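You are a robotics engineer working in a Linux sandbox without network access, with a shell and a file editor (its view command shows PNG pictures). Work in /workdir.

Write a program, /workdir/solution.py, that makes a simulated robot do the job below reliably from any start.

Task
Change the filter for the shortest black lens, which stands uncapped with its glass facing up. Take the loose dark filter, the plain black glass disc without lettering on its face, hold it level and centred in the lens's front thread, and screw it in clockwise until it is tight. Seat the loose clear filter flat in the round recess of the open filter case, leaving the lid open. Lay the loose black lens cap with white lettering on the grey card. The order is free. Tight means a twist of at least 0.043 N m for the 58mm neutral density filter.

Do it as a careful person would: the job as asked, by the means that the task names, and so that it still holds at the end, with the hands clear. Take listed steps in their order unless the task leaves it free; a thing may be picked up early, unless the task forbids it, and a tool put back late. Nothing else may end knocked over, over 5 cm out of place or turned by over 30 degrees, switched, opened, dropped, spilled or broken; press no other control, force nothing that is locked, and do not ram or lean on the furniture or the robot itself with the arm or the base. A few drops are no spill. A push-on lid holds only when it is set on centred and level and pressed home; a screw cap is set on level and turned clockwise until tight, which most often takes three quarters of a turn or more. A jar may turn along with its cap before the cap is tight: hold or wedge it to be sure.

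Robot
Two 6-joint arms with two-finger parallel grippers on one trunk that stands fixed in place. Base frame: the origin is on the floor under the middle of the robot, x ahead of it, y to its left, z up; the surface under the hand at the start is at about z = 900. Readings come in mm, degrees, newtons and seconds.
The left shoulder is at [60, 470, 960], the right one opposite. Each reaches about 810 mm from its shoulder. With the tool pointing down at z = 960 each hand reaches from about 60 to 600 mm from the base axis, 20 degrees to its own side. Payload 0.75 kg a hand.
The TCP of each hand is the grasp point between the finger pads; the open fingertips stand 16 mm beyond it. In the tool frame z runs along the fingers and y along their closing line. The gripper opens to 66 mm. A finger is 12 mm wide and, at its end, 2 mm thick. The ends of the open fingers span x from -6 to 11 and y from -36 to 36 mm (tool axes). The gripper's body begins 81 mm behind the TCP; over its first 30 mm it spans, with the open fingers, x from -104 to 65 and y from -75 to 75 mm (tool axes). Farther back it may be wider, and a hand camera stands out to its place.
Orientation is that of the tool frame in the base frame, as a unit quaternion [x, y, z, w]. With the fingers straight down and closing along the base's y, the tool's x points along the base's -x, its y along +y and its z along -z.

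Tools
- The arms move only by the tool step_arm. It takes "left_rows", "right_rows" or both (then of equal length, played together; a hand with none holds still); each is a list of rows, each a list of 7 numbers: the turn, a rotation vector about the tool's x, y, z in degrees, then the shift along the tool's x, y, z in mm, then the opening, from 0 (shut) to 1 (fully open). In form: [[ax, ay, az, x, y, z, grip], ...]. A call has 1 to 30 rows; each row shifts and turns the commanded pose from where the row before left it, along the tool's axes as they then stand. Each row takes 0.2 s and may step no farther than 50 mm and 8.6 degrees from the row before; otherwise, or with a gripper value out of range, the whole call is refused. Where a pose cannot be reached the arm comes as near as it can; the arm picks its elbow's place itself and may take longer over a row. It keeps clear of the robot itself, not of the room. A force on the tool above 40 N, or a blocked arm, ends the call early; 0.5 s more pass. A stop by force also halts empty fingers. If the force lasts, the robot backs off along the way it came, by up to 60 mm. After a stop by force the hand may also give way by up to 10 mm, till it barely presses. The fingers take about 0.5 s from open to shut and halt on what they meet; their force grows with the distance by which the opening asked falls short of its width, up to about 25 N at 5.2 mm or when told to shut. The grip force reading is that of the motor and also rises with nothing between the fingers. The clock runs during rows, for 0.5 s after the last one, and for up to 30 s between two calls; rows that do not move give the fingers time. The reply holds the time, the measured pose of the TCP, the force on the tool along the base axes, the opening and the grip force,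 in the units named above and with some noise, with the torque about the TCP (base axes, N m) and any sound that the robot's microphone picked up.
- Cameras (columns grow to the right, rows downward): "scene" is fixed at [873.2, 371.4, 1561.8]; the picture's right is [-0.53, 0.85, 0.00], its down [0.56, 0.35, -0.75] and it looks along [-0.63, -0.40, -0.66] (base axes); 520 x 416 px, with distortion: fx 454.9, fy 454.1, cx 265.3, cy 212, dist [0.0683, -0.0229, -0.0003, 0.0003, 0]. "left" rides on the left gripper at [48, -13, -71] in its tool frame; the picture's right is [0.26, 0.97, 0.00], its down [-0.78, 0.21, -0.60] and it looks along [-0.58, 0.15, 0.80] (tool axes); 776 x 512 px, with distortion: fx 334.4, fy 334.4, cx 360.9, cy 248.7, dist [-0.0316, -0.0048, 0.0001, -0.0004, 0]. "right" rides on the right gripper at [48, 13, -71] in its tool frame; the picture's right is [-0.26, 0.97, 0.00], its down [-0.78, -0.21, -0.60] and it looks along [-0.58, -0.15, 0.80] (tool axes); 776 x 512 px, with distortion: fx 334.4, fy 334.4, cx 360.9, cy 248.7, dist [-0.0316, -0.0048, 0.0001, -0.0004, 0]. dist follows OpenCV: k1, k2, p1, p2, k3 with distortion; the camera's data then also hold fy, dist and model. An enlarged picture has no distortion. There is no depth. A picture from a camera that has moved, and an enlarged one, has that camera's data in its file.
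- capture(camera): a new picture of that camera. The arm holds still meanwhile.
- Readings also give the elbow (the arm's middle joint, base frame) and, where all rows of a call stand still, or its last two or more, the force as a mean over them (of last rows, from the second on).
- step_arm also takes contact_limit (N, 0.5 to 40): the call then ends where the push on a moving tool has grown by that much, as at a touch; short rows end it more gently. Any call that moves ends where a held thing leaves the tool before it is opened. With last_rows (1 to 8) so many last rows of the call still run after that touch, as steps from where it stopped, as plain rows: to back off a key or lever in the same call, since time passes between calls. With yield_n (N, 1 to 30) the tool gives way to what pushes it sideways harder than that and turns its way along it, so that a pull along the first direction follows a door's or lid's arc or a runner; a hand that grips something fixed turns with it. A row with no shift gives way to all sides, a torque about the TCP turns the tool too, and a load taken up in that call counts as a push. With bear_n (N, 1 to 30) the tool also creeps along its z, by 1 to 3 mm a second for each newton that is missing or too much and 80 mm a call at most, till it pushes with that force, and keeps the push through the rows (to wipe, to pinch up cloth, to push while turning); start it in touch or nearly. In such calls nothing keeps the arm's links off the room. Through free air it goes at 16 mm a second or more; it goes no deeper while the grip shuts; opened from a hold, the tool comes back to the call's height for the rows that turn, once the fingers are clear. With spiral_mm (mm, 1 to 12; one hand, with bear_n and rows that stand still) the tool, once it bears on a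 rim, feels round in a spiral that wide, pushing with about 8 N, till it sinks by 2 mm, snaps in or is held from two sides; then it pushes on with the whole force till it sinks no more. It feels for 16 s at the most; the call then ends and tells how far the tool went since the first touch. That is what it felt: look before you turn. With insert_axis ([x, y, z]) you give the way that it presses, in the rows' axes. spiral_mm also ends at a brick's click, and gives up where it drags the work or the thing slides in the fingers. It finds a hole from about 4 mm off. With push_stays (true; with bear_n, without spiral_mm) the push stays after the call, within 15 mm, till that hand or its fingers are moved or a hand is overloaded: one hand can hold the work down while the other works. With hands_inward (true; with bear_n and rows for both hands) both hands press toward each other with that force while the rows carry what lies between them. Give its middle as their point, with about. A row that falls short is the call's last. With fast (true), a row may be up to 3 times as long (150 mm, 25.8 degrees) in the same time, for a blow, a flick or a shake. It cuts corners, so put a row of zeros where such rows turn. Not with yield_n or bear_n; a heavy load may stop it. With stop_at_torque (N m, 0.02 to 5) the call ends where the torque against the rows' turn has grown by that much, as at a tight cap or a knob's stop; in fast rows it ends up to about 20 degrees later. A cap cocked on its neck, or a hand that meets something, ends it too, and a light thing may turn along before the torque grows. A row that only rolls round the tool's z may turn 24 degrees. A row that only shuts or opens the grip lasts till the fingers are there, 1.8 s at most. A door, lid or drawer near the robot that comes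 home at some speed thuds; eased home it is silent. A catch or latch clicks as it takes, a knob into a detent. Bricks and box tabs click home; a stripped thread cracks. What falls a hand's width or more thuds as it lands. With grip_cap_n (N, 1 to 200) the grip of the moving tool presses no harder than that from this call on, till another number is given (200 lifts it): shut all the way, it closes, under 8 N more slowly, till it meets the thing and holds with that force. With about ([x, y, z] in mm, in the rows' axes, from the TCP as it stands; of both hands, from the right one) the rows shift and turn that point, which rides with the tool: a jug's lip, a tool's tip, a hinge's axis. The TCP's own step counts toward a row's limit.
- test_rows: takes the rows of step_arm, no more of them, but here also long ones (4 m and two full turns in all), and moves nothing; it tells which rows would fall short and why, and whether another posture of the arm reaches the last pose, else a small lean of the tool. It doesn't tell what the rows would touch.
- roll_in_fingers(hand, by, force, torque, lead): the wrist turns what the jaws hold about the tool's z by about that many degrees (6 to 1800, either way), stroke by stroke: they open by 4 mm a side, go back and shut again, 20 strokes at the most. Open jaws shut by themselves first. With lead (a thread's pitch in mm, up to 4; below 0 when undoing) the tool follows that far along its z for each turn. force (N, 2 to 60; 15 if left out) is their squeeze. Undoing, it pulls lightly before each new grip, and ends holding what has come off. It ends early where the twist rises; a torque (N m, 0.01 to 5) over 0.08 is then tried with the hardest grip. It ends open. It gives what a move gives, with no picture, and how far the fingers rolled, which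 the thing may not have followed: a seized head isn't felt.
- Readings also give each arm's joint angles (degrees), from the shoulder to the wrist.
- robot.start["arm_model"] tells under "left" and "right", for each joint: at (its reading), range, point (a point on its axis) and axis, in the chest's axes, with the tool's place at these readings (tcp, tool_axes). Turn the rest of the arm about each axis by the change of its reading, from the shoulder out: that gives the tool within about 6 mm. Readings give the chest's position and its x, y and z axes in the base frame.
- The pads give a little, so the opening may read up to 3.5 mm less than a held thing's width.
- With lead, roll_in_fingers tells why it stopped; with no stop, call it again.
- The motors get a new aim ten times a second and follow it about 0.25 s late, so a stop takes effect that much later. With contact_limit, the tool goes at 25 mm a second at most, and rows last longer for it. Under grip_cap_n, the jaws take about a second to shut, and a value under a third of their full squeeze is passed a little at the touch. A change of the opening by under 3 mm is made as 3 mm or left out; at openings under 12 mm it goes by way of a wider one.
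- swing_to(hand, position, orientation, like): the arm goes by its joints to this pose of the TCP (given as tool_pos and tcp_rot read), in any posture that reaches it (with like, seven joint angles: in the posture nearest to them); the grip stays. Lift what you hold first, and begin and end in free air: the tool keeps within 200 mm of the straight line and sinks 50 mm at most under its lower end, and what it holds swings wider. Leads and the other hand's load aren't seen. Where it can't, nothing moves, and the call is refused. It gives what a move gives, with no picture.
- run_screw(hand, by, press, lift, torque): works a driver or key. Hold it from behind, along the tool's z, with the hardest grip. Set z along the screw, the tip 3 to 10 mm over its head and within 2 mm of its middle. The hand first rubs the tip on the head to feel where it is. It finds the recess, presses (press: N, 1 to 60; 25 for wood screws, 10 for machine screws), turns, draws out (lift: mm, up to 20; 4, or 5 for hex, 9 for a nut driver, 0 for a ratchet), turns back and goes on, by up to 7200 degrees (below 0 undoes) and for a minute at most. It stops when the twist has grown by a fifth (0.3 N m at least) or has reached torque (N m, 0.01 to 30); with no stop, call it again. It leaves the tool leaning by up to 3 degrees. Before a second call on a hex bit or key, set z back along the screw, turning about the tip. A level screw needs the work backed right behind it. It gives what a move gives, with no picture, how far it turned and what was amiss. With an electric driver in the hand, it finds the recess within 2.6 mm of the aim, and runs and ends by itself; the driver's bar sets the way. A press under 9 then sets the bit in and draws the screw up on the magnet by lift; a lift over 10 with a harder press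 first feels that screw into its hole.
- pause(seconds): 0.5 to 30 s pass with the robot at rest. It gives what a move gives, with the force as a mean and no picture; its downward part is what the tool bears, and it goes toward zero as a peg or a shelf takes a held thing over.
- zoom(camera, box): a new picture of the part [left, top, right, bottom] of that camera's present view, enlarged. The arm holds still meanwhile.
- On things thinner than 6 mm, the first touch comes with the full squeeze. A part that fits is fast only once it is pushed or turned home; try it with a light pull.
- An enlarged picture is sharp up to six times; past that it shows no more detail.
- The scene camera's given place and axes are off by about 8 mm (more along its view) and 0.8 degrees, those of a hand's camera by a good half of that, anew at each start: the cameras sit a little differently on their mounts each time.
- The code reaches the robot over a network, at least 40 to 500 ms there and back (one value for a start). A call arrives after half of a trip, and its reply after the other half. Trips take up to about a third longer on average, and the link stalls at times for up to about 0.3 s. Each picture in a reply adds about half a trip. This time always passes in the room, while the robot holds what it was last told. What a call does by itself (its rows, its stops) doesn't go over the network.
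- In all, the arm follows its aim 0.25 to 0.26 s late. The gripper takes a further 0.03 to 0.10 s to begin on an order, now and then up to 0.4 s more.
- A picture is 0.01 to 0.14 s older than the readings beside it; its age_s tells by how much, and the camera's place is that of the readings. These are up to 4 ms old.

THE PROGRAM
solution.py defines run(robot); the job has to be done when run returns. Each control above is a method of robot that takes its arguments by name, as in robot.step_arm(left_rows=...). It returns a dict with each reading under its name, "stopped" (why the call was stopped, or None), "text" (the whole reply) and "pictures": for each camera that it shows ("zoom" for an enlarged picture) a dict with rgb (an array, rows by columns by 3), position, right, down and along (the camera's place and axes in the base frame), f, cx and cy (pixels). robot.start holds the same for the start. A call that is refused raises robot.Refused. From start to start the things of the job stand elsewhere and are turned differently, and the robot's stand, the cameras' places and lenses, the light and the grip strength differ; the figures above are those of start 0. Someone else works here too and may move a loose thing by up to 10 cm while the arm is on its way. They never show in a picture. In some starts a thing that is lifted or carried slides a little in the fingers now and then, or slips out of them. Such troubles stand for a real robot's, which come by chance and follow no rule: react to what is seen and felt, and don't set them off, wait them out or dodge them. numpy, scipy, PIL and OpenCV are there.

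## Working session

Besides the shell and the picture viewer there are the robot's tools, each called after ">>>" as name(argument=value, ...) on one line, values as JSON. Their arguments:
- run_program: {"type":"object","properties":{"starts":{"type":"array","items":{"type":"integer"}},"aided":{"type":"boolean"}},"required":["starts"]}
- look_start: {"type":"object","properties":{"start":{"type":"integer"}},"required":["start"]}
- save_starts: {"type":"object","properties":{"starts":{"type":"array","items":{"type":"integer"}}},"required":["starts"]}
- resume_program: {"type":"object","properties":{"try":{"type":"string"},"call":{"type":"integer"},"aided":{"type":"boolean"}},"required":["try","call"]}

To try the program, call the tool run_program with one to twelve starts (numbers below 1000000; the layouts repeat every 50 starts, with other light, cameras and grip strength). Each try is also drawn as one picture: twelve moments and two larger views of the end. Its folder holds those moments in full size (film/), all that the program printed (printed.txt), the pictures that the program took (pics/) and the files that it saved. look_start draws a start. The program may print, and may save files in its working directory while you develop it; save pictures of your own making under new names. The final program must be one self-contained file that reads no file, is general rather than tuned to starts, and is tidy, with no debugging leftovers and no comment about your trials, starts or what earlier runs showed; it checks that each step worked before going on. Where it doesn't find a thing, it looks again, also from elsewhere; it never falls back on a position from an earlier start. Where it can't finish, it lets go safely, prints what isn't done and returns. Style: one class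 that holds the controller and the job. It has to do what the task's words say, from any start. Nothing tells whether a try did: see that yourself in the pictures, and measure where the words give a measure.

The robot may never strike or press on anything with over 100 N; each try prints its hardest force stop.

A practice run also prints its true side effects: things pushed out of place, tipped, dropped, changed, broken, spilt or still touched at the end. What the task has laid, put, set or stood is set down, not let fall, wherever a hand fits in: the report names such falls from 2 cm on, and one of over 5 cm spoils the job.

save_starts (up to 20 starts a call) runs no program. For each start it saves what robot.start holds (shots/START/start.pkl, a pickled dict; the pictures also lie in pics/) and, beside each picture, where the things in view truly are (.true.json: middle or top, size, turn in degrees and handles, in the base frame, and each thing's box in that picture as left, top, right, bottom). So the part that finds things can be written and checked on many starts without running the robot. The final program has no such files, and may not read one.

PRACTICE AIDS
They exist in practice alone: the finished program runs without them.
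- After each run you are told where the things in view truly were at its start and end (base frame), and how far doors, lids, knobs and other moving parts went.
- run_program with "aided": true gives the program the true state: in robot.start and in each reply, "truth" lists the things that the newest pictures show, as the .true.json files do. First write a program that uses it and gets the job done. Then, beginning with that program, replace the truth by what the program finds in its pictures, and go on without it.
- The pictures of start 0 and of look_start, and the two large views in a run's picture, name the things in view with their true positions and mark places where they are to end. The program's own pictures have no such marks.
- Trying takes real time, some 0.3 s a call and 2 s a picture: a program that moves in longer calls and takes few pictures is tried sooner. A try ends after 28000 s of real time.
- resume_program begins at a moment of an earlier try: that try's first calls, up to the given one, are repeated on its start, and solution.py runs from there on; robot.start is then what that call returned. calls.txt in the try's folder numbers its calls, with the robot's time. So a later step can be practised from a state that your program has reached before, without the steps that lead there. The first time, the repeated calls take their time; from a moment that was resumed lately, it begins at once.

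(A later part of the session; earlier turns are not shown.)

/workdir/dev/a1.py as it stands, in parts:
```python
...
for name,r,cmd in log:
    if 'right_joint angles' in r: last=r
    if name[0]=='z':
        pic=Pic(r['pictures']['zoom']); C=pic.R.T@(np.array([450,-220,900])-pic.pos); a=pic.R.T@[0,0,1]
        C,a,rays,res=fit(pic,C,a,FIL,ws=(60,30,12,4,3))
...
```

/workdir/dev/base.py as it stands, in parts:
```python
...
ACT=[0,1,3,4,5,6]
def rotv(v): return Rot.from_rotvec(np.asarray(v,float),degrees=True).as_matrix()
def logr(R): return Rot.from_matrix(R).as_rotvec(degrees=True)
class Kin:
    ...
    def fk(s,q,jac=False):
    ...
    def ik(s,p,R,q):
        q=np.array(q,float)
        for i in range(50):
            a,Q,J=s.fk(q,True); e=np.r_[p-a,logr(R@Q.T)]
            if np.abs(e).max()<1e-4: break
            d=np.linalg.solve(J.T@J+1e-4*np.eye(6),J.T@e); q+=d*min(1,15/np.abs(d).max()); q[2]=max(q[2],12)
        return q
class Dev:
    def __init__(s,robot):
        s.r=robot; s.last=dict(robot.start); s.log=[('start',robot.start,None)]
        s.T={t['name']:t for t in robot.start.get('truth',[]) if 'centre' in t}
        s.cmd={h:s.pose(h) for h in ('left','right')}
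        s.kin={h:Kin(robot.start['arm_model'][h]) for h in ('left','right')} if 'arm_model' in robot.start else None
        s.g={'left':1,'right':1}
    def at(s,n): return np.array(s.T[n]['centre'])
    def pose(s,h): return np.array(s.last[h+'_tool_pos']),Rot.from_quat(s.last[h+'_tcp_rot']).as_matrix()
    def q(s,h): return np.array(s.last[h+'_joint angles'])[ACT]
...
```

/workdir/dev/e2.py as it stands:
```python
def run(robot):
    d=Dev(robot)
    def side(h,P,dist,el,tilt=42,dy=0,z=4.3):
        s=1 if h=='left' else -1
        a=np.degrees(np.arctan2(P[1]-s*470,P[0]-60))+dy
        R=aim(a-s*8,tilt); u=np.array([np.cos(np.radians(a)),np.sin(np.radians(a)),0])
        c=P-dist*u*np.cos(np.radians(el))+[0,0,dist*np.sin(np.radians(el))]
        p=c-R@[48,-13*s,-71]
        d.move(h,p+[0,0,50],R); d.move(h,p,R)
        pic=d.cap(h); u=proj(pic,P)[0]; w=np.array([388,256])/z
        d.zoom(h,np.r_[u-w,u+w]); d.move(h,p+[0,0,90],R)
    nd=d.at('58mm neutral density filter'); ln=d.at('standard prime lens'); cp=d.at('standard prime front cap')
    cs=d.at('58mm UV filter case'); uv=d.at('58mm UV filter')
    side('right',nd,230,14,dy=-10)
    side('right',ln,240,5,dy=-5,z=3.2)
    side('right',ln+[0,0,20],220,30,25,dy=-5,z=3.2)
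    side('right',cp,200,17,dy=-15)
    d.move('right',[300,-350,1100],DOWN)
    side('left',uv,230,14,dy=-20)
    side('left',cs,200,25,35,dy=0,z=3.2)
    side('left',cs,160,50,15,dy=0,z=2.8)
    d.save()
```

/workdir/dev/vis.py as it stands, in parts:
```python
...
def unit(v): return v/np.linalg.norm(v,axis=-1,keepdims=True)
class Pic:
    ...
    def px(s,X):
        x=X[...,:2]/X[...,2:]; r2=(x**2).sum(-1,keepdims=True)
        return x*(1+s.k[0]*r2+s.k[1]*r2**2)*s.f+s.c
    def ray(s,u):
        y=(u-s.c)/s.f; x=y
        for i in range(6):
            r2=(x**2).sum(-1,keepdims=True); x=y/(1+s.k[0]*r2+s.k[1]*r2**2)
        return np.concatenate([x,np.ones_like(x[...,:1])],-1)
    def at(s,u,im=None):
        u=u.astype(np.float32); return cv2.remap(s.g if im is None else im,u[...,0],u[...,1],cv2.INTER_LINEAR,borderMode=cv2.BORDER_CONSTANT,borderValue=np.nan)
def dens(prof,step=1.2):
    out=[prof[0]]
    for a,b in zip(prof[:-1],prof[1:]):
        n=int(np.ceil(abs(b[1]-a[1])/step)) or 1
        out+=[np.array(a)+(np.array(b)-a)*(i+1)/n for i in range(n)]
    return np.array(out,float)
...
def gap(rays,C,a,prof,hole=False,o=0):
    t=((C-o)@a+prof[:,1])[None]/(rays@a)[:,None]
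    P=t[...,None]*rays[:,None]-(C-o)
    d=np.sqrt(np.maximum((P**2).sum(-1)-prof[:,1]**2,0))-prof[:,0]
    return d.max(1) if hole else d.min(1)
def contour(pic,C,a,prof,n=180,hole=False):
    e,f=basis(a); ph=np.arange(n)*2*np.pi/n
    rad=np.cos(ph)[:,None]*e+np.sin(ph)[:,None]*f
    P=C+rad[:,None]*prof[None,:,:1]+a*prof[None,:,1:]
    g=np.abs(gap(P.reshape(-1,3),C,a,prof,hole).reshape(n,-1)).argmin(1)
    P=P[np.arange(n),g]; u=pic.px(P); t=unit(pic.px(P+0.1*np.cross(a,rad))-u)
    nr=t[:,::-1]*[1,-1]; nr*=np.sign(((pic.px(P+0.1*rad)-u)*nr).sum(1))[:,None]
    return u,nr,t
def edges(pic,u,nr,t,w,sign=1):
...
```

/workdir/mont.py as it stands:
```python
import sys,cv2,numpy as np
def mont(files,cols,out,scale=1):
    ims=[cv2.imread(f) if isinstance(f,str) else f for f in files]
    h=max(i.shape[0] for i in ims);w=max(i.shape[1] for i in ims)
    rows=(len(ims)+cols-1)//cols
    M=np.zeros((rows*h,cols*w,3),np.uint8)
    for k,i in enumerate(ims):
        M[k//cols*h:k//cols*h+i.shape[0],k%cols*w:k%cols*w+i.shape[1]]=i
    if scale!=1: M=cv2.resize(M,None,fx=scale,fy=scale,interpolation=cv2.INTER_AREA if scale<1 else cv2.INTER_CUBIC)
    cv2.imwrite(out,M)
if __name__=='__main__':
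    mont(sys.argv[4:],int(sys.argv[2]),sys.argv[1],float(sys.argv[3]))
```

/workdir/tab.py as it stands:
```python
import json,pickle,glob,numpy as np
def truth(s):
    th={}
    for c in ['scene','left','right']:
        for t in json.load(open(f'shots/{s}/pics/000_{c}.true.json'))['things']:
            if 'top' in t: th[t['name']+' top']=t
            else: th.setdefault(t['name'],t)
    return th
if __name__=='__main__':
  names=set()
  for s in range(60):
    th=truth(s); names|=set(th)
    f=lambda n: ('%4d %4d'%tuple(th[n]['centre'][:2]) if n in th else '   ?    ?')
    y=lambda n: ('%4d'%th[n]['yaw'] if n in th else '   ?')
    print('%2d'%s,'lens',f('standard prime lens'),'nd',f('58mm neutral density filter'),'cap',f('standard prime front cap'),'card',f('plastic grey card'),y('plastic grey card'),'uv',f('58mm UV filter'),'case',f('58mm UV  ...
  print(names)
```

View /workdir/v/a.png

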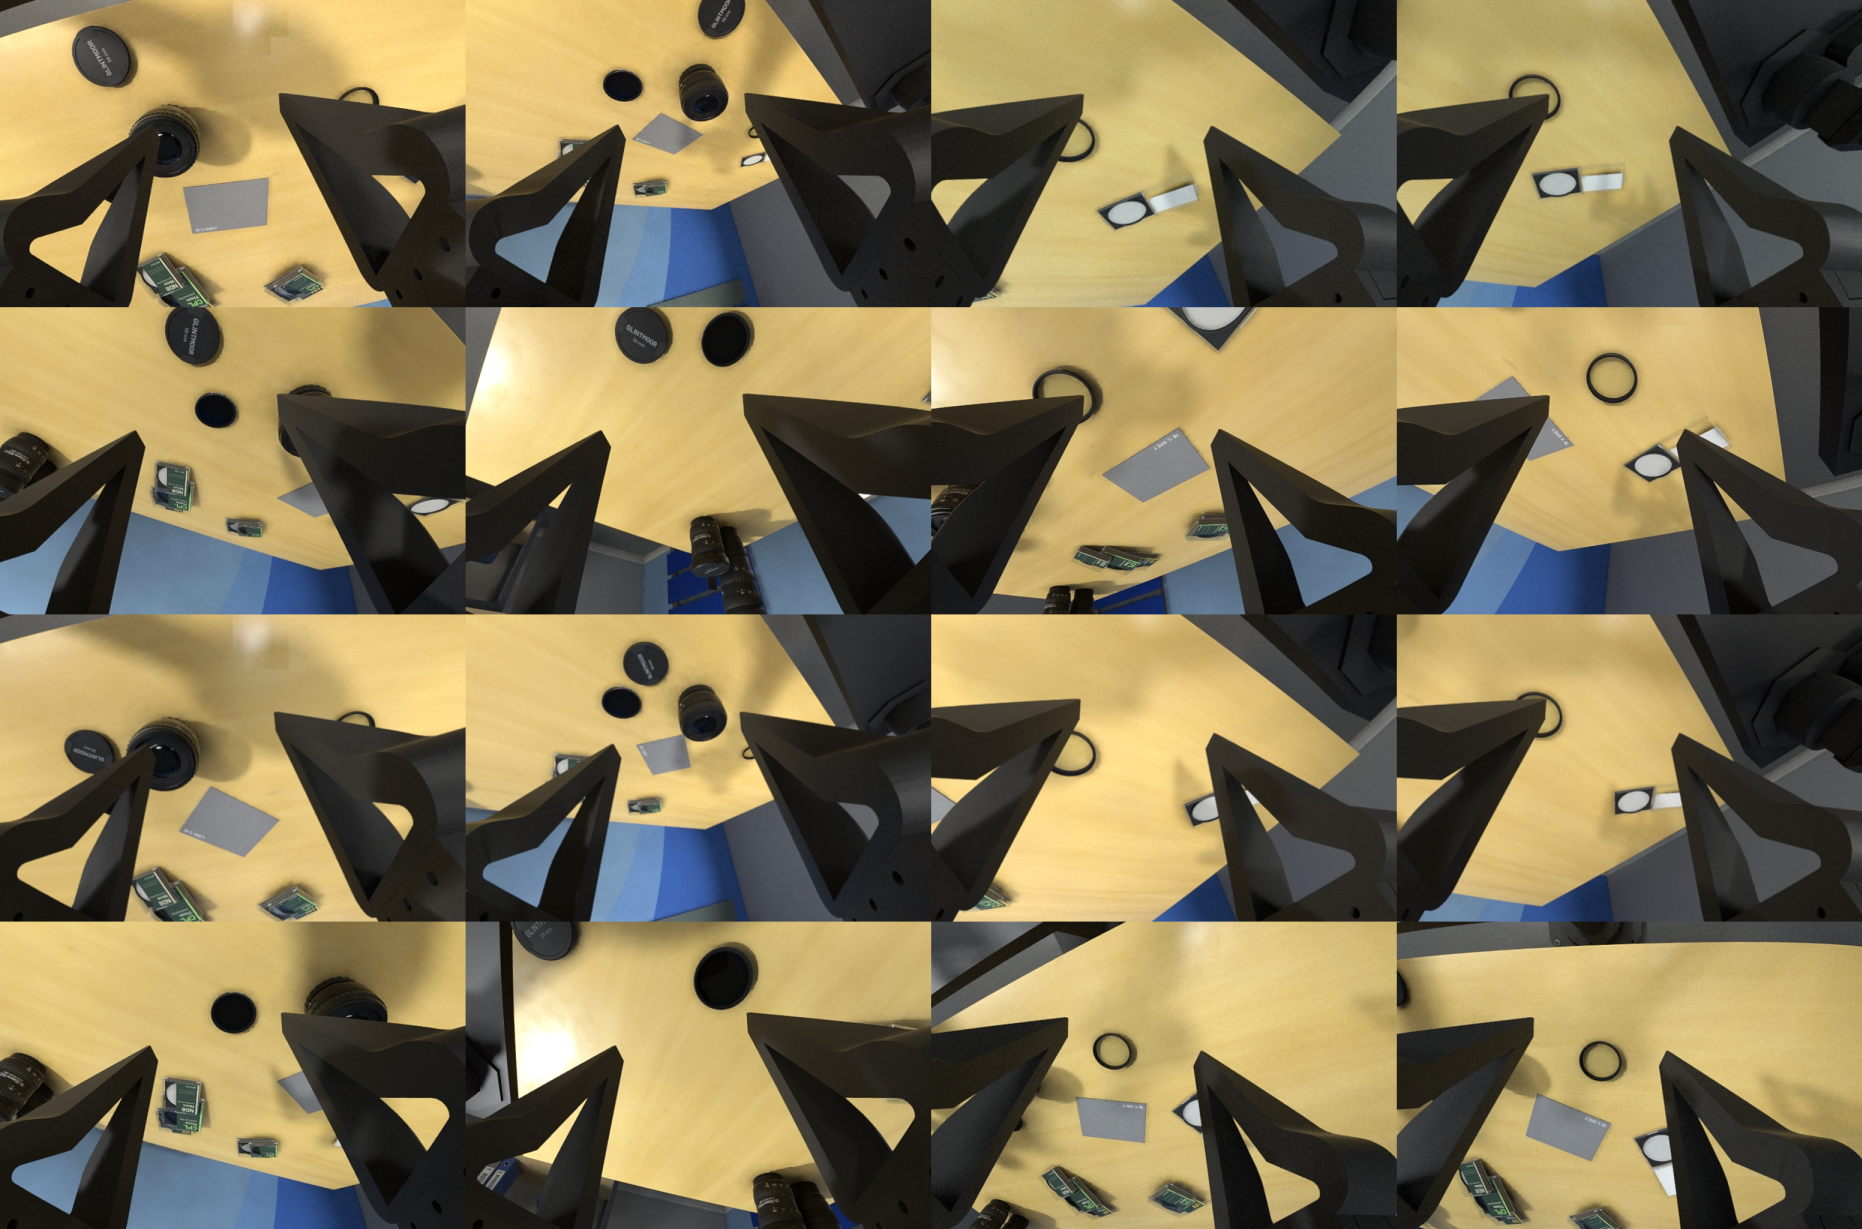

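```bash
cd /workdir/dev; cat > ba.py <<'E'
from vis import *
sys.path.insert(0,'/workdir'); from tab import truth
Z=np.array([0,0,1.])
PROF={'nd':dens([(29,0),(29,2),(30,2.2),(30,6.8)]),'cap':dens([(29,0),(29,1.5),(30,1.6),(30,7),(29,8)]),'case':dens([(30.5,3),(30.5,6.5)])}
PROF['uv']=PROF['nd']
NAMES={'nd':'58mm neutral density filter','uv':'58mm UV filter','cap':'standard prime front cap','case':'58mm UV filter case'}
def load(run,h):
    log=pickle.load(open(f'/workdir/runs/{run}/log.pkl','rb')); K=Kin(log[0][1]['arm_model'][h]); V=[]; prev=None
    for name,r,cmd in log:
        if h+'_joint angles' in r: prev=last if 'last' in dir() else r; last=r
        if name=='view' and h in r['pictures']:
            pic=Pic(r['pictures'][h]); pic.q=np.array(last[h+'_joint angles'])[ACT]; pic.dq=pic.q-np.array(prev[h+'_joint angles'])[ACT]
            pic.tp=np.array(last[h+'_tool_pos']); pic.tR=Rot.from_quat(last[h+'_tcp_rot']).as_matrix(); V.append(pic)
    M=Rot.from_matrix([p.tR.T@p.R for p in V]).mean().as_matrix(); m=np.mean([p.tR.T@(p.pos-p.tp) for p in V],0)
    for p in V:
        p.tR=p.R@M.T; p.q=K.ik(p.tp,p.tR,p.q)
    mask=cv2.dilate((np.percentile([p.g for p in V],85,axis=0)<95).astype(np.uint8),np.ones((9,9)))
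    return K,V,M,m,mask.astype(np.float32)
def chain(K,q):
    R=np.eye(3);t=np.zeros(3);P=[];A=[]
    for i in range(6):
        P.append(R@K.pt[i]+t);A.append(R@K.ax[i]); Ri=rotv(K.ax[i]*(q[i]-K.at[i])); t=t+R@(K.pt[i]-Ri@K.pt[i]); R=R@Ri
    return np.array(P),np.array(A),R@K.p+t
def grav(K,q):
    P,A,t=chain(K,q)
    ms=[(1,0.8,(P[1]+P[2])/2),(2,0.8,(P[2]+P[4])/2),(5,0.8,P[4]+0.45*(t-P[4]))]
    return np.array([sum(m*np.cross(c-P[j],[0,0,-9.81])@A[j]/1000 for k,m,c in ms if k>=j) for j in range(6)])
def centres(pic,T,mask):
    out={}; L=np.log(pic.g+25)
    for n in PROF:
        C=pic.R.T@(np.r_[T[NAMES[n]]['centre'][:2],900]-pic.pos)
        if C[2]<60 or np.abs(C[:2]/C[2]).max()>1.1: continue
        u,nr,t=contour(pic,C,pic.R.T@Z,PROF[n],n=40,hole=n=='case')
        g=np.arange(-60,61,2.); S=np.stack(np.meshgrid(g,g),-1).reshape(-1,1,2)
        w=max(3,np.ptp(u[:,0])*0.05)
        o=pic.at(u+S+w*nr,L); i=np.nanmin([pic.at(u+S-k*w*nr,L) for k in(.3,.7,1.2)],0) if n!='case' else pic.at(u+S-w*nr,L)
        if n=='case': o=np.nanmin([pic.at(u+S+k*w*nr,L) for k in(.3,.7,1.2)],0)
        d=np.nan_to_num((o-i)*(-1 if n=='case' else 1)).clip(-.7,.7)*(1-np.nan_to_num(pic.at(u+S,mask),nan=1))
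        sc=d.mean(1); k=sc.argmax()
        if sc[k]>0.5: out[n]=pic.px(C)+S[k,0]
    return out
def campose(K,p,x,M,m):
    q=p.q+x[:6]+x[6:12]*p.tau+x[12:18]*np.sign(p.dq)
    a,A=K.fk(p.q); b,B=K.fk(q); tp=p.tp+b-a; tR=B@A.T@p.tR
    R=tR@rotv(x[18:21])@M; pos=tp+tR@(m+x[21:24])
    W=rotv(x[24:27]); return W@(pos-K.pt[1])+K.pt[1]+x[27:30],W@R
SIG=np.r_[[2]*6,[1]*6,[.5]*6,[1]*3,[4]*3,[.5]*3,[3]*3]
def cardpts(pic,pos,R,c):
    cen=np.r_[c[:2],902]; ex=rotv([0,0,c[2]])[:,0]; ey=np.cross(Z,ex); out=[]
    for k,(n,t,a,b) in enumerate(((ex,ey,65,50),(ey,ex,50,65),(-ex,ey,65,50),(-ey,ex,50,65))):
        dz=-1.5 if (pos-cen)@n>a else 0
        out.append((cen+n*a+Z*dz,n,t,b))
    return out
def measure(pic,pos,R,O,mask,w):
    obs=[]
    for n in PROF:
        C=R.T@(np.r_[O[n],900]-pos)
        if C[2]<60 or np.abs(C[:2]/C[2]).max()>1.1 or np.linalg.norm(C)>480: continue
        u,nr,t=contour(pic,C,R.T@Z,PROF[n],n=48,hole=n=='case'); e,ok=edges(pic,u,nr,t,w,-1 if n=='case' else 1)
        ok&=np.nan_to_num(pic.at(u[None],mask)[0],nan=1)<.1
        if ok.sum()>15: obs.append((n,pic.ray(e[ok])))
    g=pic.g; pic.g=cv2.GaussianBlur(pic.rgb.astype(np.float32)@np.float32([1,0,-1]),(0,0),.7).clip(0)
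    for k,(P0,n,t,b) in enumerate(cardpts(pic,pos,R,O['card'])):
        P=P0+np.linspace(-b+8,b-8,14)[:,None]*t; X=(P-pos)@R
        if X[:,2].min()<60 or np.abs(X[:,:2]/X[:,2:]).max()>1.2 or np.linalg.norm(X[0])>480: continue
        u=pic.px(X); tt=unit(pic.px(X+t@R)-u); nr=tt[:,::-1]*[1,-1]; nr*=np.sign(((pic.px(X+n@R)-u)*nr).sum(1))[:,None]
        e,ok=edges(pic,u,nr,tt,w); ok&=np.nan_to_num(pic.at(u[None],mask)[0],nan=1)<.1
        if ok.sum()>3: obs.append((k,pic.ray(e[ok])))
    pic.g=g; return obs
def resid(pic,pos,R,O,obs,dr):
    out=[np.zeros(0)]
    for n,rays in obs:
        if isinstance(n,str):
            C=R.T@(np.r_[O[n],900]-pos); out.append((gap(rays,C,R.T@Z,PROF[n],n=='case')-dr[list(PROF).index(n)])*334/np.linalg.norm(C))
        else:
            P0,nn,t,b=cardpts(pic,pos,R,O['card'])[n]; m=unit(np.cross(P0-pos,t)); out.append(unit(rays)@(R.T@m)*334)
    return np.concatenate(out)
if __name__=='__main__':
  import warnings; warnings.simplefilter('ignore')
  for run in sys.argv[1:]:
    T=truth(int(run.split('start')[1])%50)
    for h in('right','left'):
        K,V,M,m,mask=load(run,h)
        for p in V: p.tau=grav(K,p.q); p.cen=centres(p,T,mask)
        tm=np.mean([p.tau for p in V],0)
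        O0={n:np.array(T[NAMES[n]]['centre'][:2]) for n in PROF}; O0['card']=np.r_[T['plastic grey card']['centre'][:2],T['plastic grey card']['yaw']]
        def f(x):
            o=[x/SIG*3]
            for p in V:
                pos,R=campose(K,p,x,M,m)
                o+=[p.px(R.T@(np.r_[O0[n],900]-pos))-u for n,u in p.cen.items()]
            return np.concatenate(o)
        x=least_squares(f,np.zeros(30),loss='soft_l1',f_scale=5,max_nfev=10).x
        x=least_squares(f,x,loss='cauchy',f_scale=4,max_nfev=10).x
        def objs(y): 
            O={n:O0[n]+y[2*i:2*i+2] for i,n in enumerate(PROF)}; O['card']=O0['card']+y[8:11]; return O
        y=np.r_[x,np.zeros(15)]; S=np.r_[SIG,[.3]*11,[.5]*4]
        for w in(10,5,3):
            for p in V: p.obs=measure(p,*campose(K,p,y,M,m),objs(y[30:]),mask,w)
            def f(y): O=objs(y[30:]); return np.concatenate([y/S*.5]+[resid(p,*campose(K,p,y,M,m),O,p.obs,y[41:]) for p in V])
            r=least_squares(f,y,loss='cauchy',f_scale=w/5,max_nfev=6); y=r.x
        print(run,h,'med res px %.2f'%np.median(abs(r.fun)),'M',logr(M).round(2),m.round(2),'tau',tm.round(2))
        for nm,a,b in(('off',0,6),('sag',6,12),('play',12,18),('mount',18,24),('base',24,30),('dr',41,45)): print('   ',nm,y[a:b].round(2))
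        O=objs(y[30:]); out=[]
        for p in V:
            pos,R=campose(K,p,y,M,m); nobj=len({n if isinstance(n,str) else 'c' for n,_ in p.obs})
            if nobj<2: continue
            r=least_squares(lambda z:resid(p,pos+z[:3],rotv(z[3:])@R,O,p.obs,y[41:]),np.zeros(6),loss='cauchy',f_scale=.4)
            sd=np.sqrt(np.diag(np.linalg.inv(r.jac.T@r.jac)))*.3
            out.append(dict(q=p.q,dq=p.dq,tau=p.tau,tp=p.tp,tR=p.tR,rpos=p.pos,rR=p.R,pos=pos+r.x[:3],R=rotv(r.x[3:])@R,H=r.jac.T@r.jac,z=r.x,sd=sd,res=np.median(abs(r.fun))))
        g=[o for o in out if o['sd'][3:].max()<.15]
        print('    free-pose dev rms',np.sqrt(np.mean([o['z']**2 for o in g],0)).round(2),len(g),'res %.2f'%np.median([o['res'] for o in g]))
        pickle.dump((K,out,M,m,y,O),open(f'/workdir/dev/ba_{run}_{h}.pkl','wb'))
E
time (OMP_NUM_THREADS=1 python3 ba.py 008_start0 008_start2 > o1.txt & OMP_NUM_THREADS=1 python3 ba.py 008_start5 008_start39 > o2.txt; wait); cat o1.txt o2.txt
```

```text
Traceback (most recent call last):
  File "/workdir/dev/ba.py", line 81, in <module>
    T=truth(int(run.split('start')[1])%50)
  File "/workdir/tab.py", line 5, in truth
    for t in json.load(open(f'shots/{s}/pics/000_{c}.true.json'))['things']:
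                       ~~~~^^^^^^^^^^^^^^^^^^^^^^^^^^^^^^^^^^^^^
FileNotFoundError: [Errno 2] No such file or directory: 'shots/0/pics/000_scene.true.json'
Traceback (most recent call last):
  File "/workdir/dev/ba.py", line 81, in <module>
    T=truth(int(run.split('start')[1])%50)
  File "/workdir/tab.py", line 5, in truth
    for t in json.load(open(f'shots/{s}/pics/000_{c}.true.json'))['things']:
                       ~~~~^^^^^^^^^^^^^^^^^^^^^^^^^^^^^^^^^^^^^
FileNotFoundError: [Errno 2] No such file or directory: 'shots/5/pics/000_scene.true.json'

real	0m0.905s
user	0m0.919s
sys	0m0.185s
```

```bash
cd /workdir/dev; sed -i "s#f'shots/#f'/workdir/shots/#" ../tab.py; time (OMP_NUM_THREADS=1 python3 ba.py 008_start0 008_start2 > o1.txt & OMP_NUM_THREADS=1 python3 ba.py 008_start5 008_start39 > o2.txt; wait); cat o1.txt o2.txt
```

```text
008_start0 right med res px 0.21 M [-25.67 -33.39 100.85] [ 49.2   12.74 -71.82] tau [ 0.    6.08  3.5   0.04  0.04 -0.  ]
    off [-1.08  0.35 -0.34  3.97 -0.9  -0.27]
    sag [ 0.   -0.03 -0.04 -0.38 -0.33 -0.02]
    play [-0.    0.01 -0.    0.   -0.01  0.02]
    mount [-0.24 -0.41 -0.07  2.35  0.53 -7.37]
    base [ 0.36  0.13 -0.06 -4.75 -4.41 -2.32]
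    dr [-0.31 -0.04  0.86 -0.23]
    free-pose dev rms [0.93 1.22 0.88 0.22 0.13 0.13] 14 res 0.12
008_start0 left med res px 0.16 M [-31.15 -24.    72.48] [ 49.3  -13.24 -71.74] tau [0.   6.5  3.49 0.03 0.   0.  ]
    off [ 0.3   0.73  0.11 -1.72  3.63 -0.91]
    sag [ 0.   -0.01 -0.1   0.15  0.17 -0.01]
    play [-0.01 -0.02  0.   -0.    0.01  0.  ]
    mount [-0.06  0.03  0.12  1.64  1.06 -4.1 ]
    base [ 0.38 -0.23 -0.02 10.62 -2.9   2.98]
    dr [-0.11 -0.4   0.81 -0.2 ]
    free-pose dev rms [0.92 0.55 0.33 0.11 0.2  0.07] 8 res 0.10
008_start2 right med res px 0.22 M [-25.7  -33.33 100.83] [ 49.04  12.97 -71.64] tau [ 0.    6.04  3.53  0.01  0.05 -0.  ]
    off [ 1.27  0.71 -0.89 -4.3  -0.25  2.24]
    sag [-0.    0.    0.06 -0.59 -0.64 -0.01]
    play [ 0.01 -0.    0.   -0.01  0.01  0.01]
    mount [-0.3  -0.43  0.16 -4.95  2.9   1.67]
    base [-0.36 -0.54  0.08 -4.04  3.35 -3.44]
    dr [-0.47 -0.18 -0.   -0.35]
    free-pose dev rms [0.22 0.42 0.28 0.05 0.06 0.04] 7 res 0.12
008_start2 left med res px 0.13 M [-31.18 -23.95  72.46] [ 48.98 -13.11 -71.59] tau [ 0.    5.85  3.5   0.06  0.02 -0.  ]
    off [-0.1   0.13 -0.18  0.06 -0.61 -2.25]
    sag [ 0.   -0.01  0.09 -0.01 -0.11 -0.  ]
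    play [ 0.01  0.02  0.01 -0.    0.01  0.01]
    mount [ 0.1  -0.04  0.35 -2.77  0.11 -0.19]
    base [ 0.04 -0.25  0.01 -2.29 -0.64  0.46]
    dr [-0.5  -0.92  0.69 -0.25]
    free-pose dev rms [0.51 0.55 0.41 0.1  0.11 0.05] 19 res 0.09
008_start5 right med res px 0.17 M [-25.72 -33.39 100.8 ] [ 49.29  12.37 -71.96] tau [0.   6.41 3.52 0.04 0.07 0.  ]
    off [ 0.04  0.32  0.94 -0.    0.97  1.96]
    sag [ 0.   -0.01 -0.2  -0.03 -0.01 -0.  ]
    play [ 0.   -0.01  0.   -0.01 -0.02  0.  ]
    mount [-0.24  0.17  0.27 -1.02  0.5  -2.37]
    base [ 0.19 -0.25  0.    3.78 -0.74  0.02]
    dr [-0.48  0.06  0.84 -0.3 ]
    free-pose dev rms [0.48 0.34 0.69 0.1  0.11 0.04] 9 res 0.09
008_start5 left med res px 0.16 M [-31.18 -23.97  72.46] [ 48.68 -13.88 -71.84] tau [0.   5.03 3.52 0.04 0.03 0.  ]
    off [-0.13  0.38  0.92  0.8   2.51  1.15]
    sag [ 0.    0.   -0.26  0.1   0.4   0.  ]
    play [-0.   -0.03 -0.01 -0.01  0.   -0.01]
    mount [ 0.59 -0.16 -0.41  3.6   7.9   0.26]
    base [-0.02 -0.18  0.01  8.4   1.61  2.43]
    dr [-0.55  0.    0.77 -0.2 ]
    free-pose dev rms [0.57 0.5  0.63 0.07 0.13 0.06] 17 res 0.11
008_start39 right med res px 0.23 M [-25.73 -33.39 100.75] [ 49.33  12.44 -71.89] tau [ 0.    6.07  3.49  0.04  0.04 -0.  ]
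    off [-1.27 -0.23  0.26  3.89 -0.42 -2.26]
    sag [-0.    0.    0.01 -0.09 -0.09 -0.  ]
    play [ 0.   -0.01  0.   -0.    0.01  0.01]
    mount [ 0.15 -0.29 -0.45  2.9   3.72 -3.36]
    base [-0.02 -0.04 -0.06 -0.78 -2.12  0.45]
    dr [-0.4  -0.15 -0.   -0.36]
    free-pose dev rms [0.37 0.67 1.12 0.17 0.1  0.05] 12 res 0.12
008_start39 left med res px 0.16 M [-31.2  -24.    72.39] [ 49.3  -13.59 -71.83] tau [ 0.    6.51  3.49  0.03  0.   -0.  ]
    off [ 0.26  0.22  0.17 -1.04  0.91 -2.05]
    sag [-0.   -0.05  0.01 -0.2  -0.14  0.  ]
    play [ 0.    0.01 -0.01 -0.01 -0.01 -0.02]
    mount [ 0.12 -0.08 -0.12 -3.27  2.48 -2.98]
    base [ 0.11  0.02  0.04  3.03 -0.89  0.47]
    dr [ 0.15  0.01  0.87 -0.26]
    free-pose dev rms [0.37 0.51 0.67 0.1  0.07 0.07] 10 res 0.09
real	0m50.078s
user	1m35.686s
sys	0m1.096s
```

```bash
cd /workdir/dev
cat > a2.py <<'E'
from ba import *
sys.path.insert(0,'/workdir'); from mont import mont
ims=[]
for run,h in(('008_start0','right'),('008_start2','right'),('008_start5','left')):
    K,V,M,m,mask=load(run,h)
    im=np.median([p.rgb for p in V],0)[110:290,190:530,::-1]
    ims.append(cv2.resize((255*(im/255)**.55).astype(np.uint8),None,fx=4,fy=4,interpolation=cv2.INTER_CUBIC))
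mont(ims,1,'/workdir/v/a.png',0.8)
E
python3 a2.py
```

```text
(no output)
```

View /workdir/v/a.png

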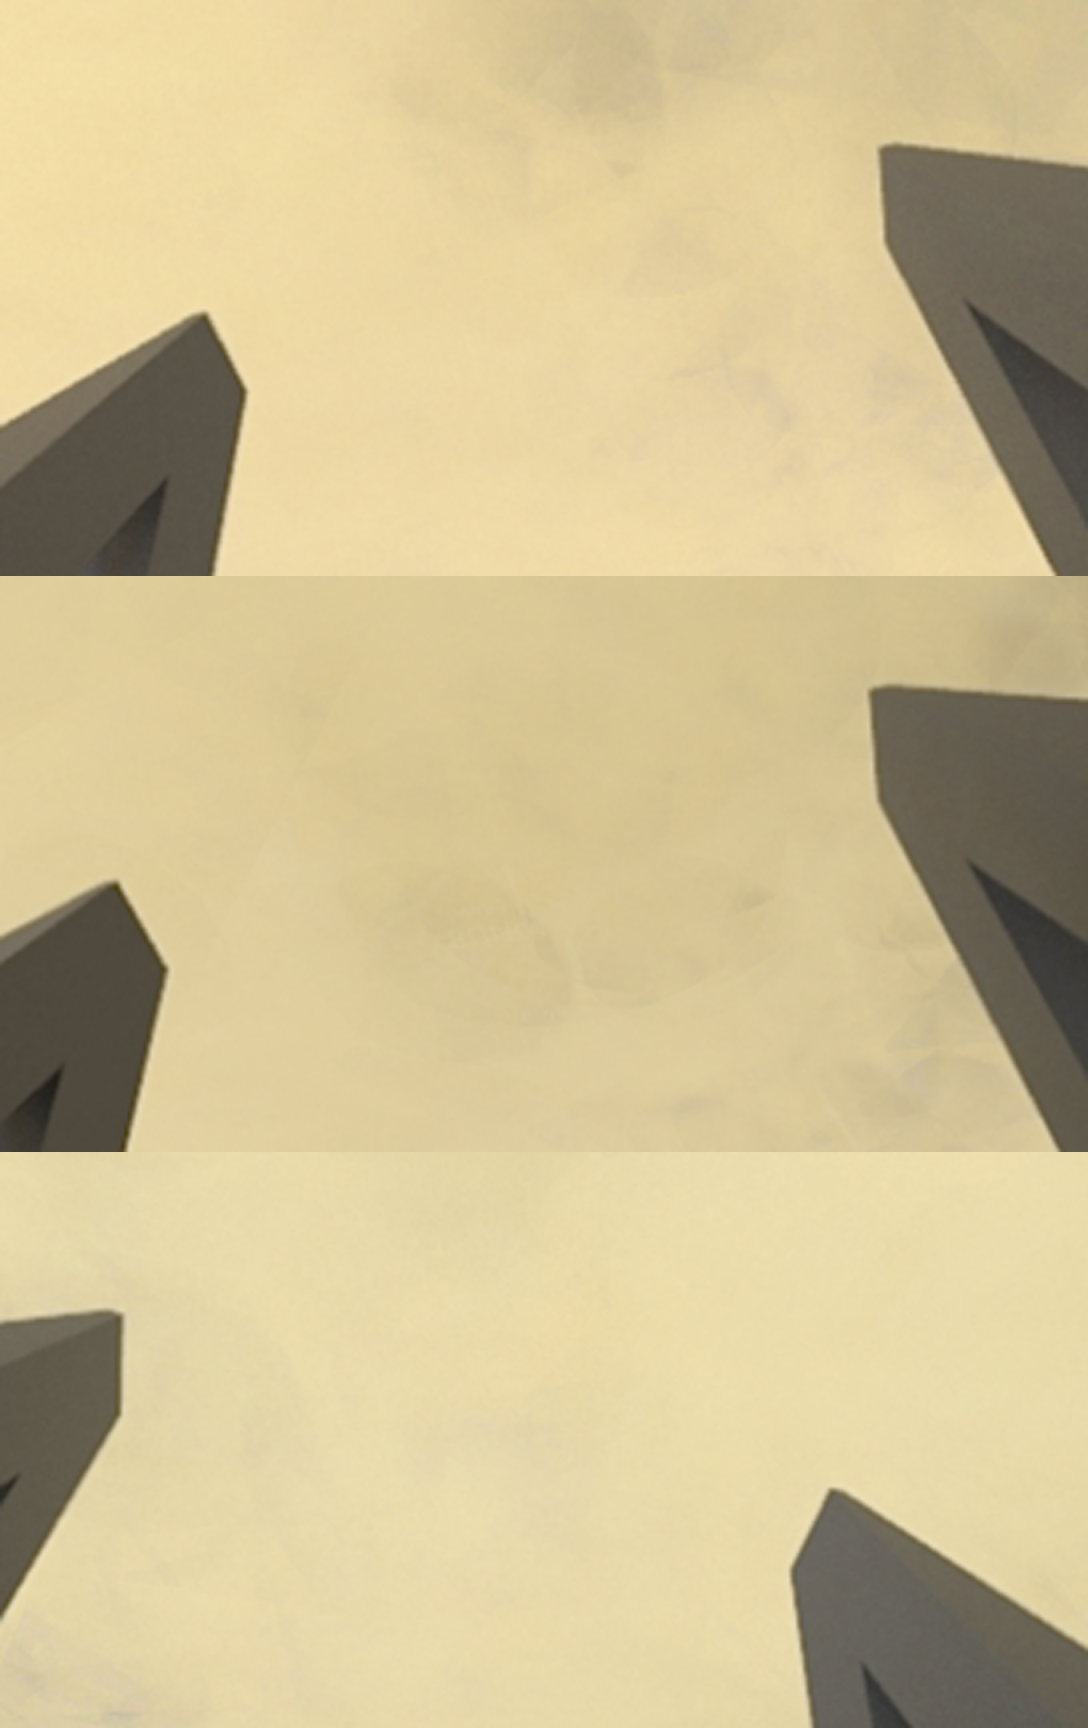

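```bash
cd /workdir/dev; cat > fing.py <<'E'
from ba import *
import warnings; warnings.simplefilter('ignore')
def segs(g):
    xa,xb,z,dxi,dyi,dxo,dyo,th,za=g; out=[]
    for s in(1,-1):
        A=np.array([xa,33*s,z+za]);B=np.array([xb,33*s,z]); A2=A+[0,th*s,0]
        out+=[(B+(A-B)*.15,B+(A-B)*.85),(B+np.array([dxi,dyi*s,-1])*2,B+np.array([dxi,dyi*s,-1])*22),(A2+np.array([dxo,dyo*s,-1])*2,A2+np.array([dxo,dyo*s,-1])*14)]
    return out
def pts(pic,M,m,g,n=12):
    U=[];N=[];T=[]
    for k,(a,b) in enumerate(segs(g)):
        P=a+np.linspace(0,1,n)[:,None]*(b-a); u=pic.px((P-m)@M); t=unit(pic.px((P+(b-a)*.01-m)@M)-u); nr=t[:,::-1]*[1,-1]
        inside=pic.px((np.array([1,34*np.sign(a[1]),8])-m)@M); nr*=np.sign(((u-inside)*nr).sum(1))[:,None]
        U.append(u);N.append(nr);T.append(t)
    return np.concatenate(U),np.concatenate(N),np.concatenate(T)
def res(obs,M,m,g):
    S=segs(g); return np.concatenate([unit(r)@(M.T@unit(np.cross(S[k][0]-m,S[k][1]-S[k][0])))*334 for k,r in obs])
def fitm(pic,M,m,g):
    u,nr,t=pts(pic,M,m,g); L=np.log(pic.g+25); gg=np.arange(-44,45,2.); S=np.stack(np.meshgrid(gg,gg),-1).reshape(-1,1,2)
    d=np.nan_to_num(pic.at(u+S+4*nr,L)-pic.at(u+S-4*nr,L)).clip(-.7,.7)
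    u=u+np.repeat([S[d[:,:36].mean(1).argmax(),0],S[d[:,36:].mean(1).argmax(),0]],36,0)
    for w in(8,4,3):
        e,ok=edges(pic,u,nr,t,w); obs=[(k,pic.ray(e[k*12:k*12+12][ok[k*12:k*12+12]])) for k in range(6)]
        r=least_squares(lambda x:res(obs,M,x,g),m,loss='cauchy',f_scale=w/4); m=r.x; u,nr,t=pts(pic,M,m,g)
    return m,obs,np.median(abs(r.fun)),ok.sum()
if __name__=='__main__':
    D=[]
    for run in('008_start0','008_start2','008_start5','008_start39'):
        for h in('right','left'):
            K,V,M,m,mask=load(run,h); y=pickle.load(open(f'ba_{run}_{h}.pkl','rb'))[4]
            pic=V[0]; pic.g=np.median([p.g for p in V],0).astype(np.float32); D.append([pic,rotv(y[18:21])@M,m+y[21:24],.5])
    for s in range(60):
        st=pickle.load(open(f'/workdir/shots/{s}/start.pkl','rb'))
        for h in('right','left'):
            pic=Pic(st['pictures'][h]); tR=Rot.from_quat(st[h+'_tcp_rot']).as_matrix()
            D.append([pic,tR.T@pic.R,tR.T@(pic.pos-st[h+'_tool_pos']),3.5])
    g=np.array([6,-6,16,-.3,0,.3,.3,2,0])
    for it in range(4):
        F=[fitm(d[0],d[1],d[2],g) for d in D]
        good=[i for i,f in enumerate(F) if f[3]>55 and (f[2]<(.4 if it>1 else 2) or i<8)]
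        from scipy.sparse import lil_matrix
        def f(x): return np.concatenate([np.r_[res(F[i][1],D[i][1],x[9+3*k:12+3*k],x[:9]),(x[9+3*k:12+3*k]-D[i][2])/D[i][3]*.3] for k,i in enumerate(good)])
        n=[sum(len(r) for _,r in F[i][1])+3 for i in good]; sp=lil_matrix((sum(n),9+3*len(n))); sp[:,:9]=1; o=0
        for k,c in enumerate(n): sp[o:o+c,9+3*k:12+3*k]=1; o+=c
        r=least_squares(f,np.r_[g,np.concatenate([F[i][0] for i in good])],jac_sparsity=sp,loss='soft_l1',f_scale=.5,max_nfev=25,x_scale='jac'); g=r.x[:9]
        dm=r.x[9:].reshape(-1,3)-[D[i][2] for i in good]
        print(len(good),g.round(3),'res',np.median(abs(r.fun)).round(3),'mean',dm[8:].mean(0).round(2),'sd',dm[8:].std(0).round(2))
    print(dm[:8].round(2)); print(np.abs(dm).max(0))
E
time python3 fing.py
```

```text
11 [ 6.91  -1.013 15.595 -0.585  0.077  0.228  0.372  4.133  0.25 ] res 0.328 mean [ 1.43 -1.01 -1.04] sd [0.34 1.66 3.62]
83 [ 8.281 -1.339 15.64  -0.366  0.096  0.202  0.428  2.672 -0.101] res 0.2 mean [-0.53 -0.12  0.02] sd [3.66 2.87 3.83]
80 [ 8.28  -1.423 15.577 -0.352  0.095  0.202  0.428  2.628 -0.078] res 0.158 mean [-0.67 -0.26  0.21] sd [3.66 2.57 3.82]
80 [ 8.271 -1.411 15.614 -0.354  0.097  0.202  0.428  2.718 -0.083] res 0.158 mean [-0.79 -0.28  0.08] sd [3.61 2.59 3.82]
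[[-0.09 -0.24  1.84]
 [ 0.13 -0.35 -0.47]
 [-0.05 -0.27  2.2 ]
 [ 0.09 -0.1  -0.63]
 [ 0.08  0.04 -0.36]
 [ 0.22  0.01 -1.07]
 [ 0.21 -0.33  0.18]
 [ 0.2  -0.1   0.14]]
[9.48034749 5.13714197 9.16480652]
real	0m29.698s
user	0m28.899s
sys	0m0.977s
```

```bash
cd /workdir/dev; cat > a3.py <<'E'
from fing import *
import fing
from mont import mont
g=np.array([8.271,-1.411,15.614,-0.354,0.097,0.202,0.428,2.718,-0.083])
ims=[]
for s in range(24):
    st=pickle.load(open(f'/workdir/shots/{s}/start.pkl','rb'))
    for h in('right','left'):
        pic=Pic(st['pictures'][h]); tR=Rot.from_quat(st[h+'_tcp_rot']).as_matrix(); M=tR.T@pic.R; m0=tR.T@(pic.pos-st[h+'_tool_pos'])
        m,obs,r,n=fitm(pic,M,m0,g)
        if s<8: print(s,h,(m-m0).round(1),n,r.round(2),[ '%.2f'%np.median(res([o],M,m,g)) if len(o[1]) else '-' for o in obs])
        im=np.ascontiguousarray(pic.rgb[...,::-1])
        for p in pts(pic,M,m,g)[0]: cv2.circle(im,tuple(np.round(p).astype(int).tolist()),1,(0,0,255),-1)
        ims.append(im[110:330,170:560])
mont(ims[:30],5,'/workdir/v/a.png',1)
E
python3 a3.py
```

```text
0 right [ 1.4  1.1 -5.7] 72 0.14 ['0.04', '-0.07', '0.24', '0.10', '0.04', '0.22']
0 left [ 1.7  0.7 -4.5] 71 0.06 ['-0.01', '-0.05', '0.09', '0.06', '0.01', '0.04']
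1 right [ 7.1 -3.  -7.8] 48 0.3 ['-', '-0.20', '1.02', '0.30', '1.14', '-0.11']
1 left [-5.3  3.1 -4. ] 72 0.29 ['-0.17', '-0.13', '-0.74', '-0.33', '-0.16', '-0.51']
2 right [-6.   3.2  3.6] 63 0.09 ['-0.03', '0.01', '-0.05', '-0.11', '-0.15', '0.05']
2 left [-3.3 -0.6 -1.3] 72 0.21 ['-0.18', '-0.07', '-0.47', '-0.23', '-0.06', '-0.42']
3 right [-1.7  0.4  3.5] 56 0.36 ['-', '-0.17', '2.86', '0.35', '0.67', '-0.07']
3 left [-3.2 -3.4  2.7] 72 0.22 ['0.21', '0.16', '0.27', '0.20', '0.02', '0.35']
4 right [  0.5  -0.5 -13.3] 52 0.37 ['0.28', '1.44', '-', '-0.13', '-2.80', '0.16']
4 left [6.3 0.1 0.3] 72 0.18 ['-0.18', '-0.12', '-0.24', '-0.16', '0.04', '-0.36']
5 right [  6.6   9.2 -18.6] 54 0.41 ['0.79', '3.78', '-0.80', '-0.15', '-2.49', '0.15']
5 left [ 2.9  7.5 -0.9] 72 0.55 ['0.42', '0.27', '0.62', '0.70', '0.28', '1.02']
6 right [-3.9 -0.7 -0.1] 70 0.05 ['-0.00', '-0.02', '0.08', '0.02', '-0.02', '0.06']
6 left [ 4.  -3.1 -2.2] 71 0.54 ['-0.33', '-0.30', '-0.49', '-0.79', '-0.30', '-1.38']
7 right [ 4.1 -4.4 -1.1] 68 0.12 ['-0.02', '0.12', '-0.80', '-0.04', '0.01', '-0.21']
7 left [1.5 2.1 0.5] 45 0.06 ['-', '-', '-0.05', '-0.01', '0.03', '-0.01']
```

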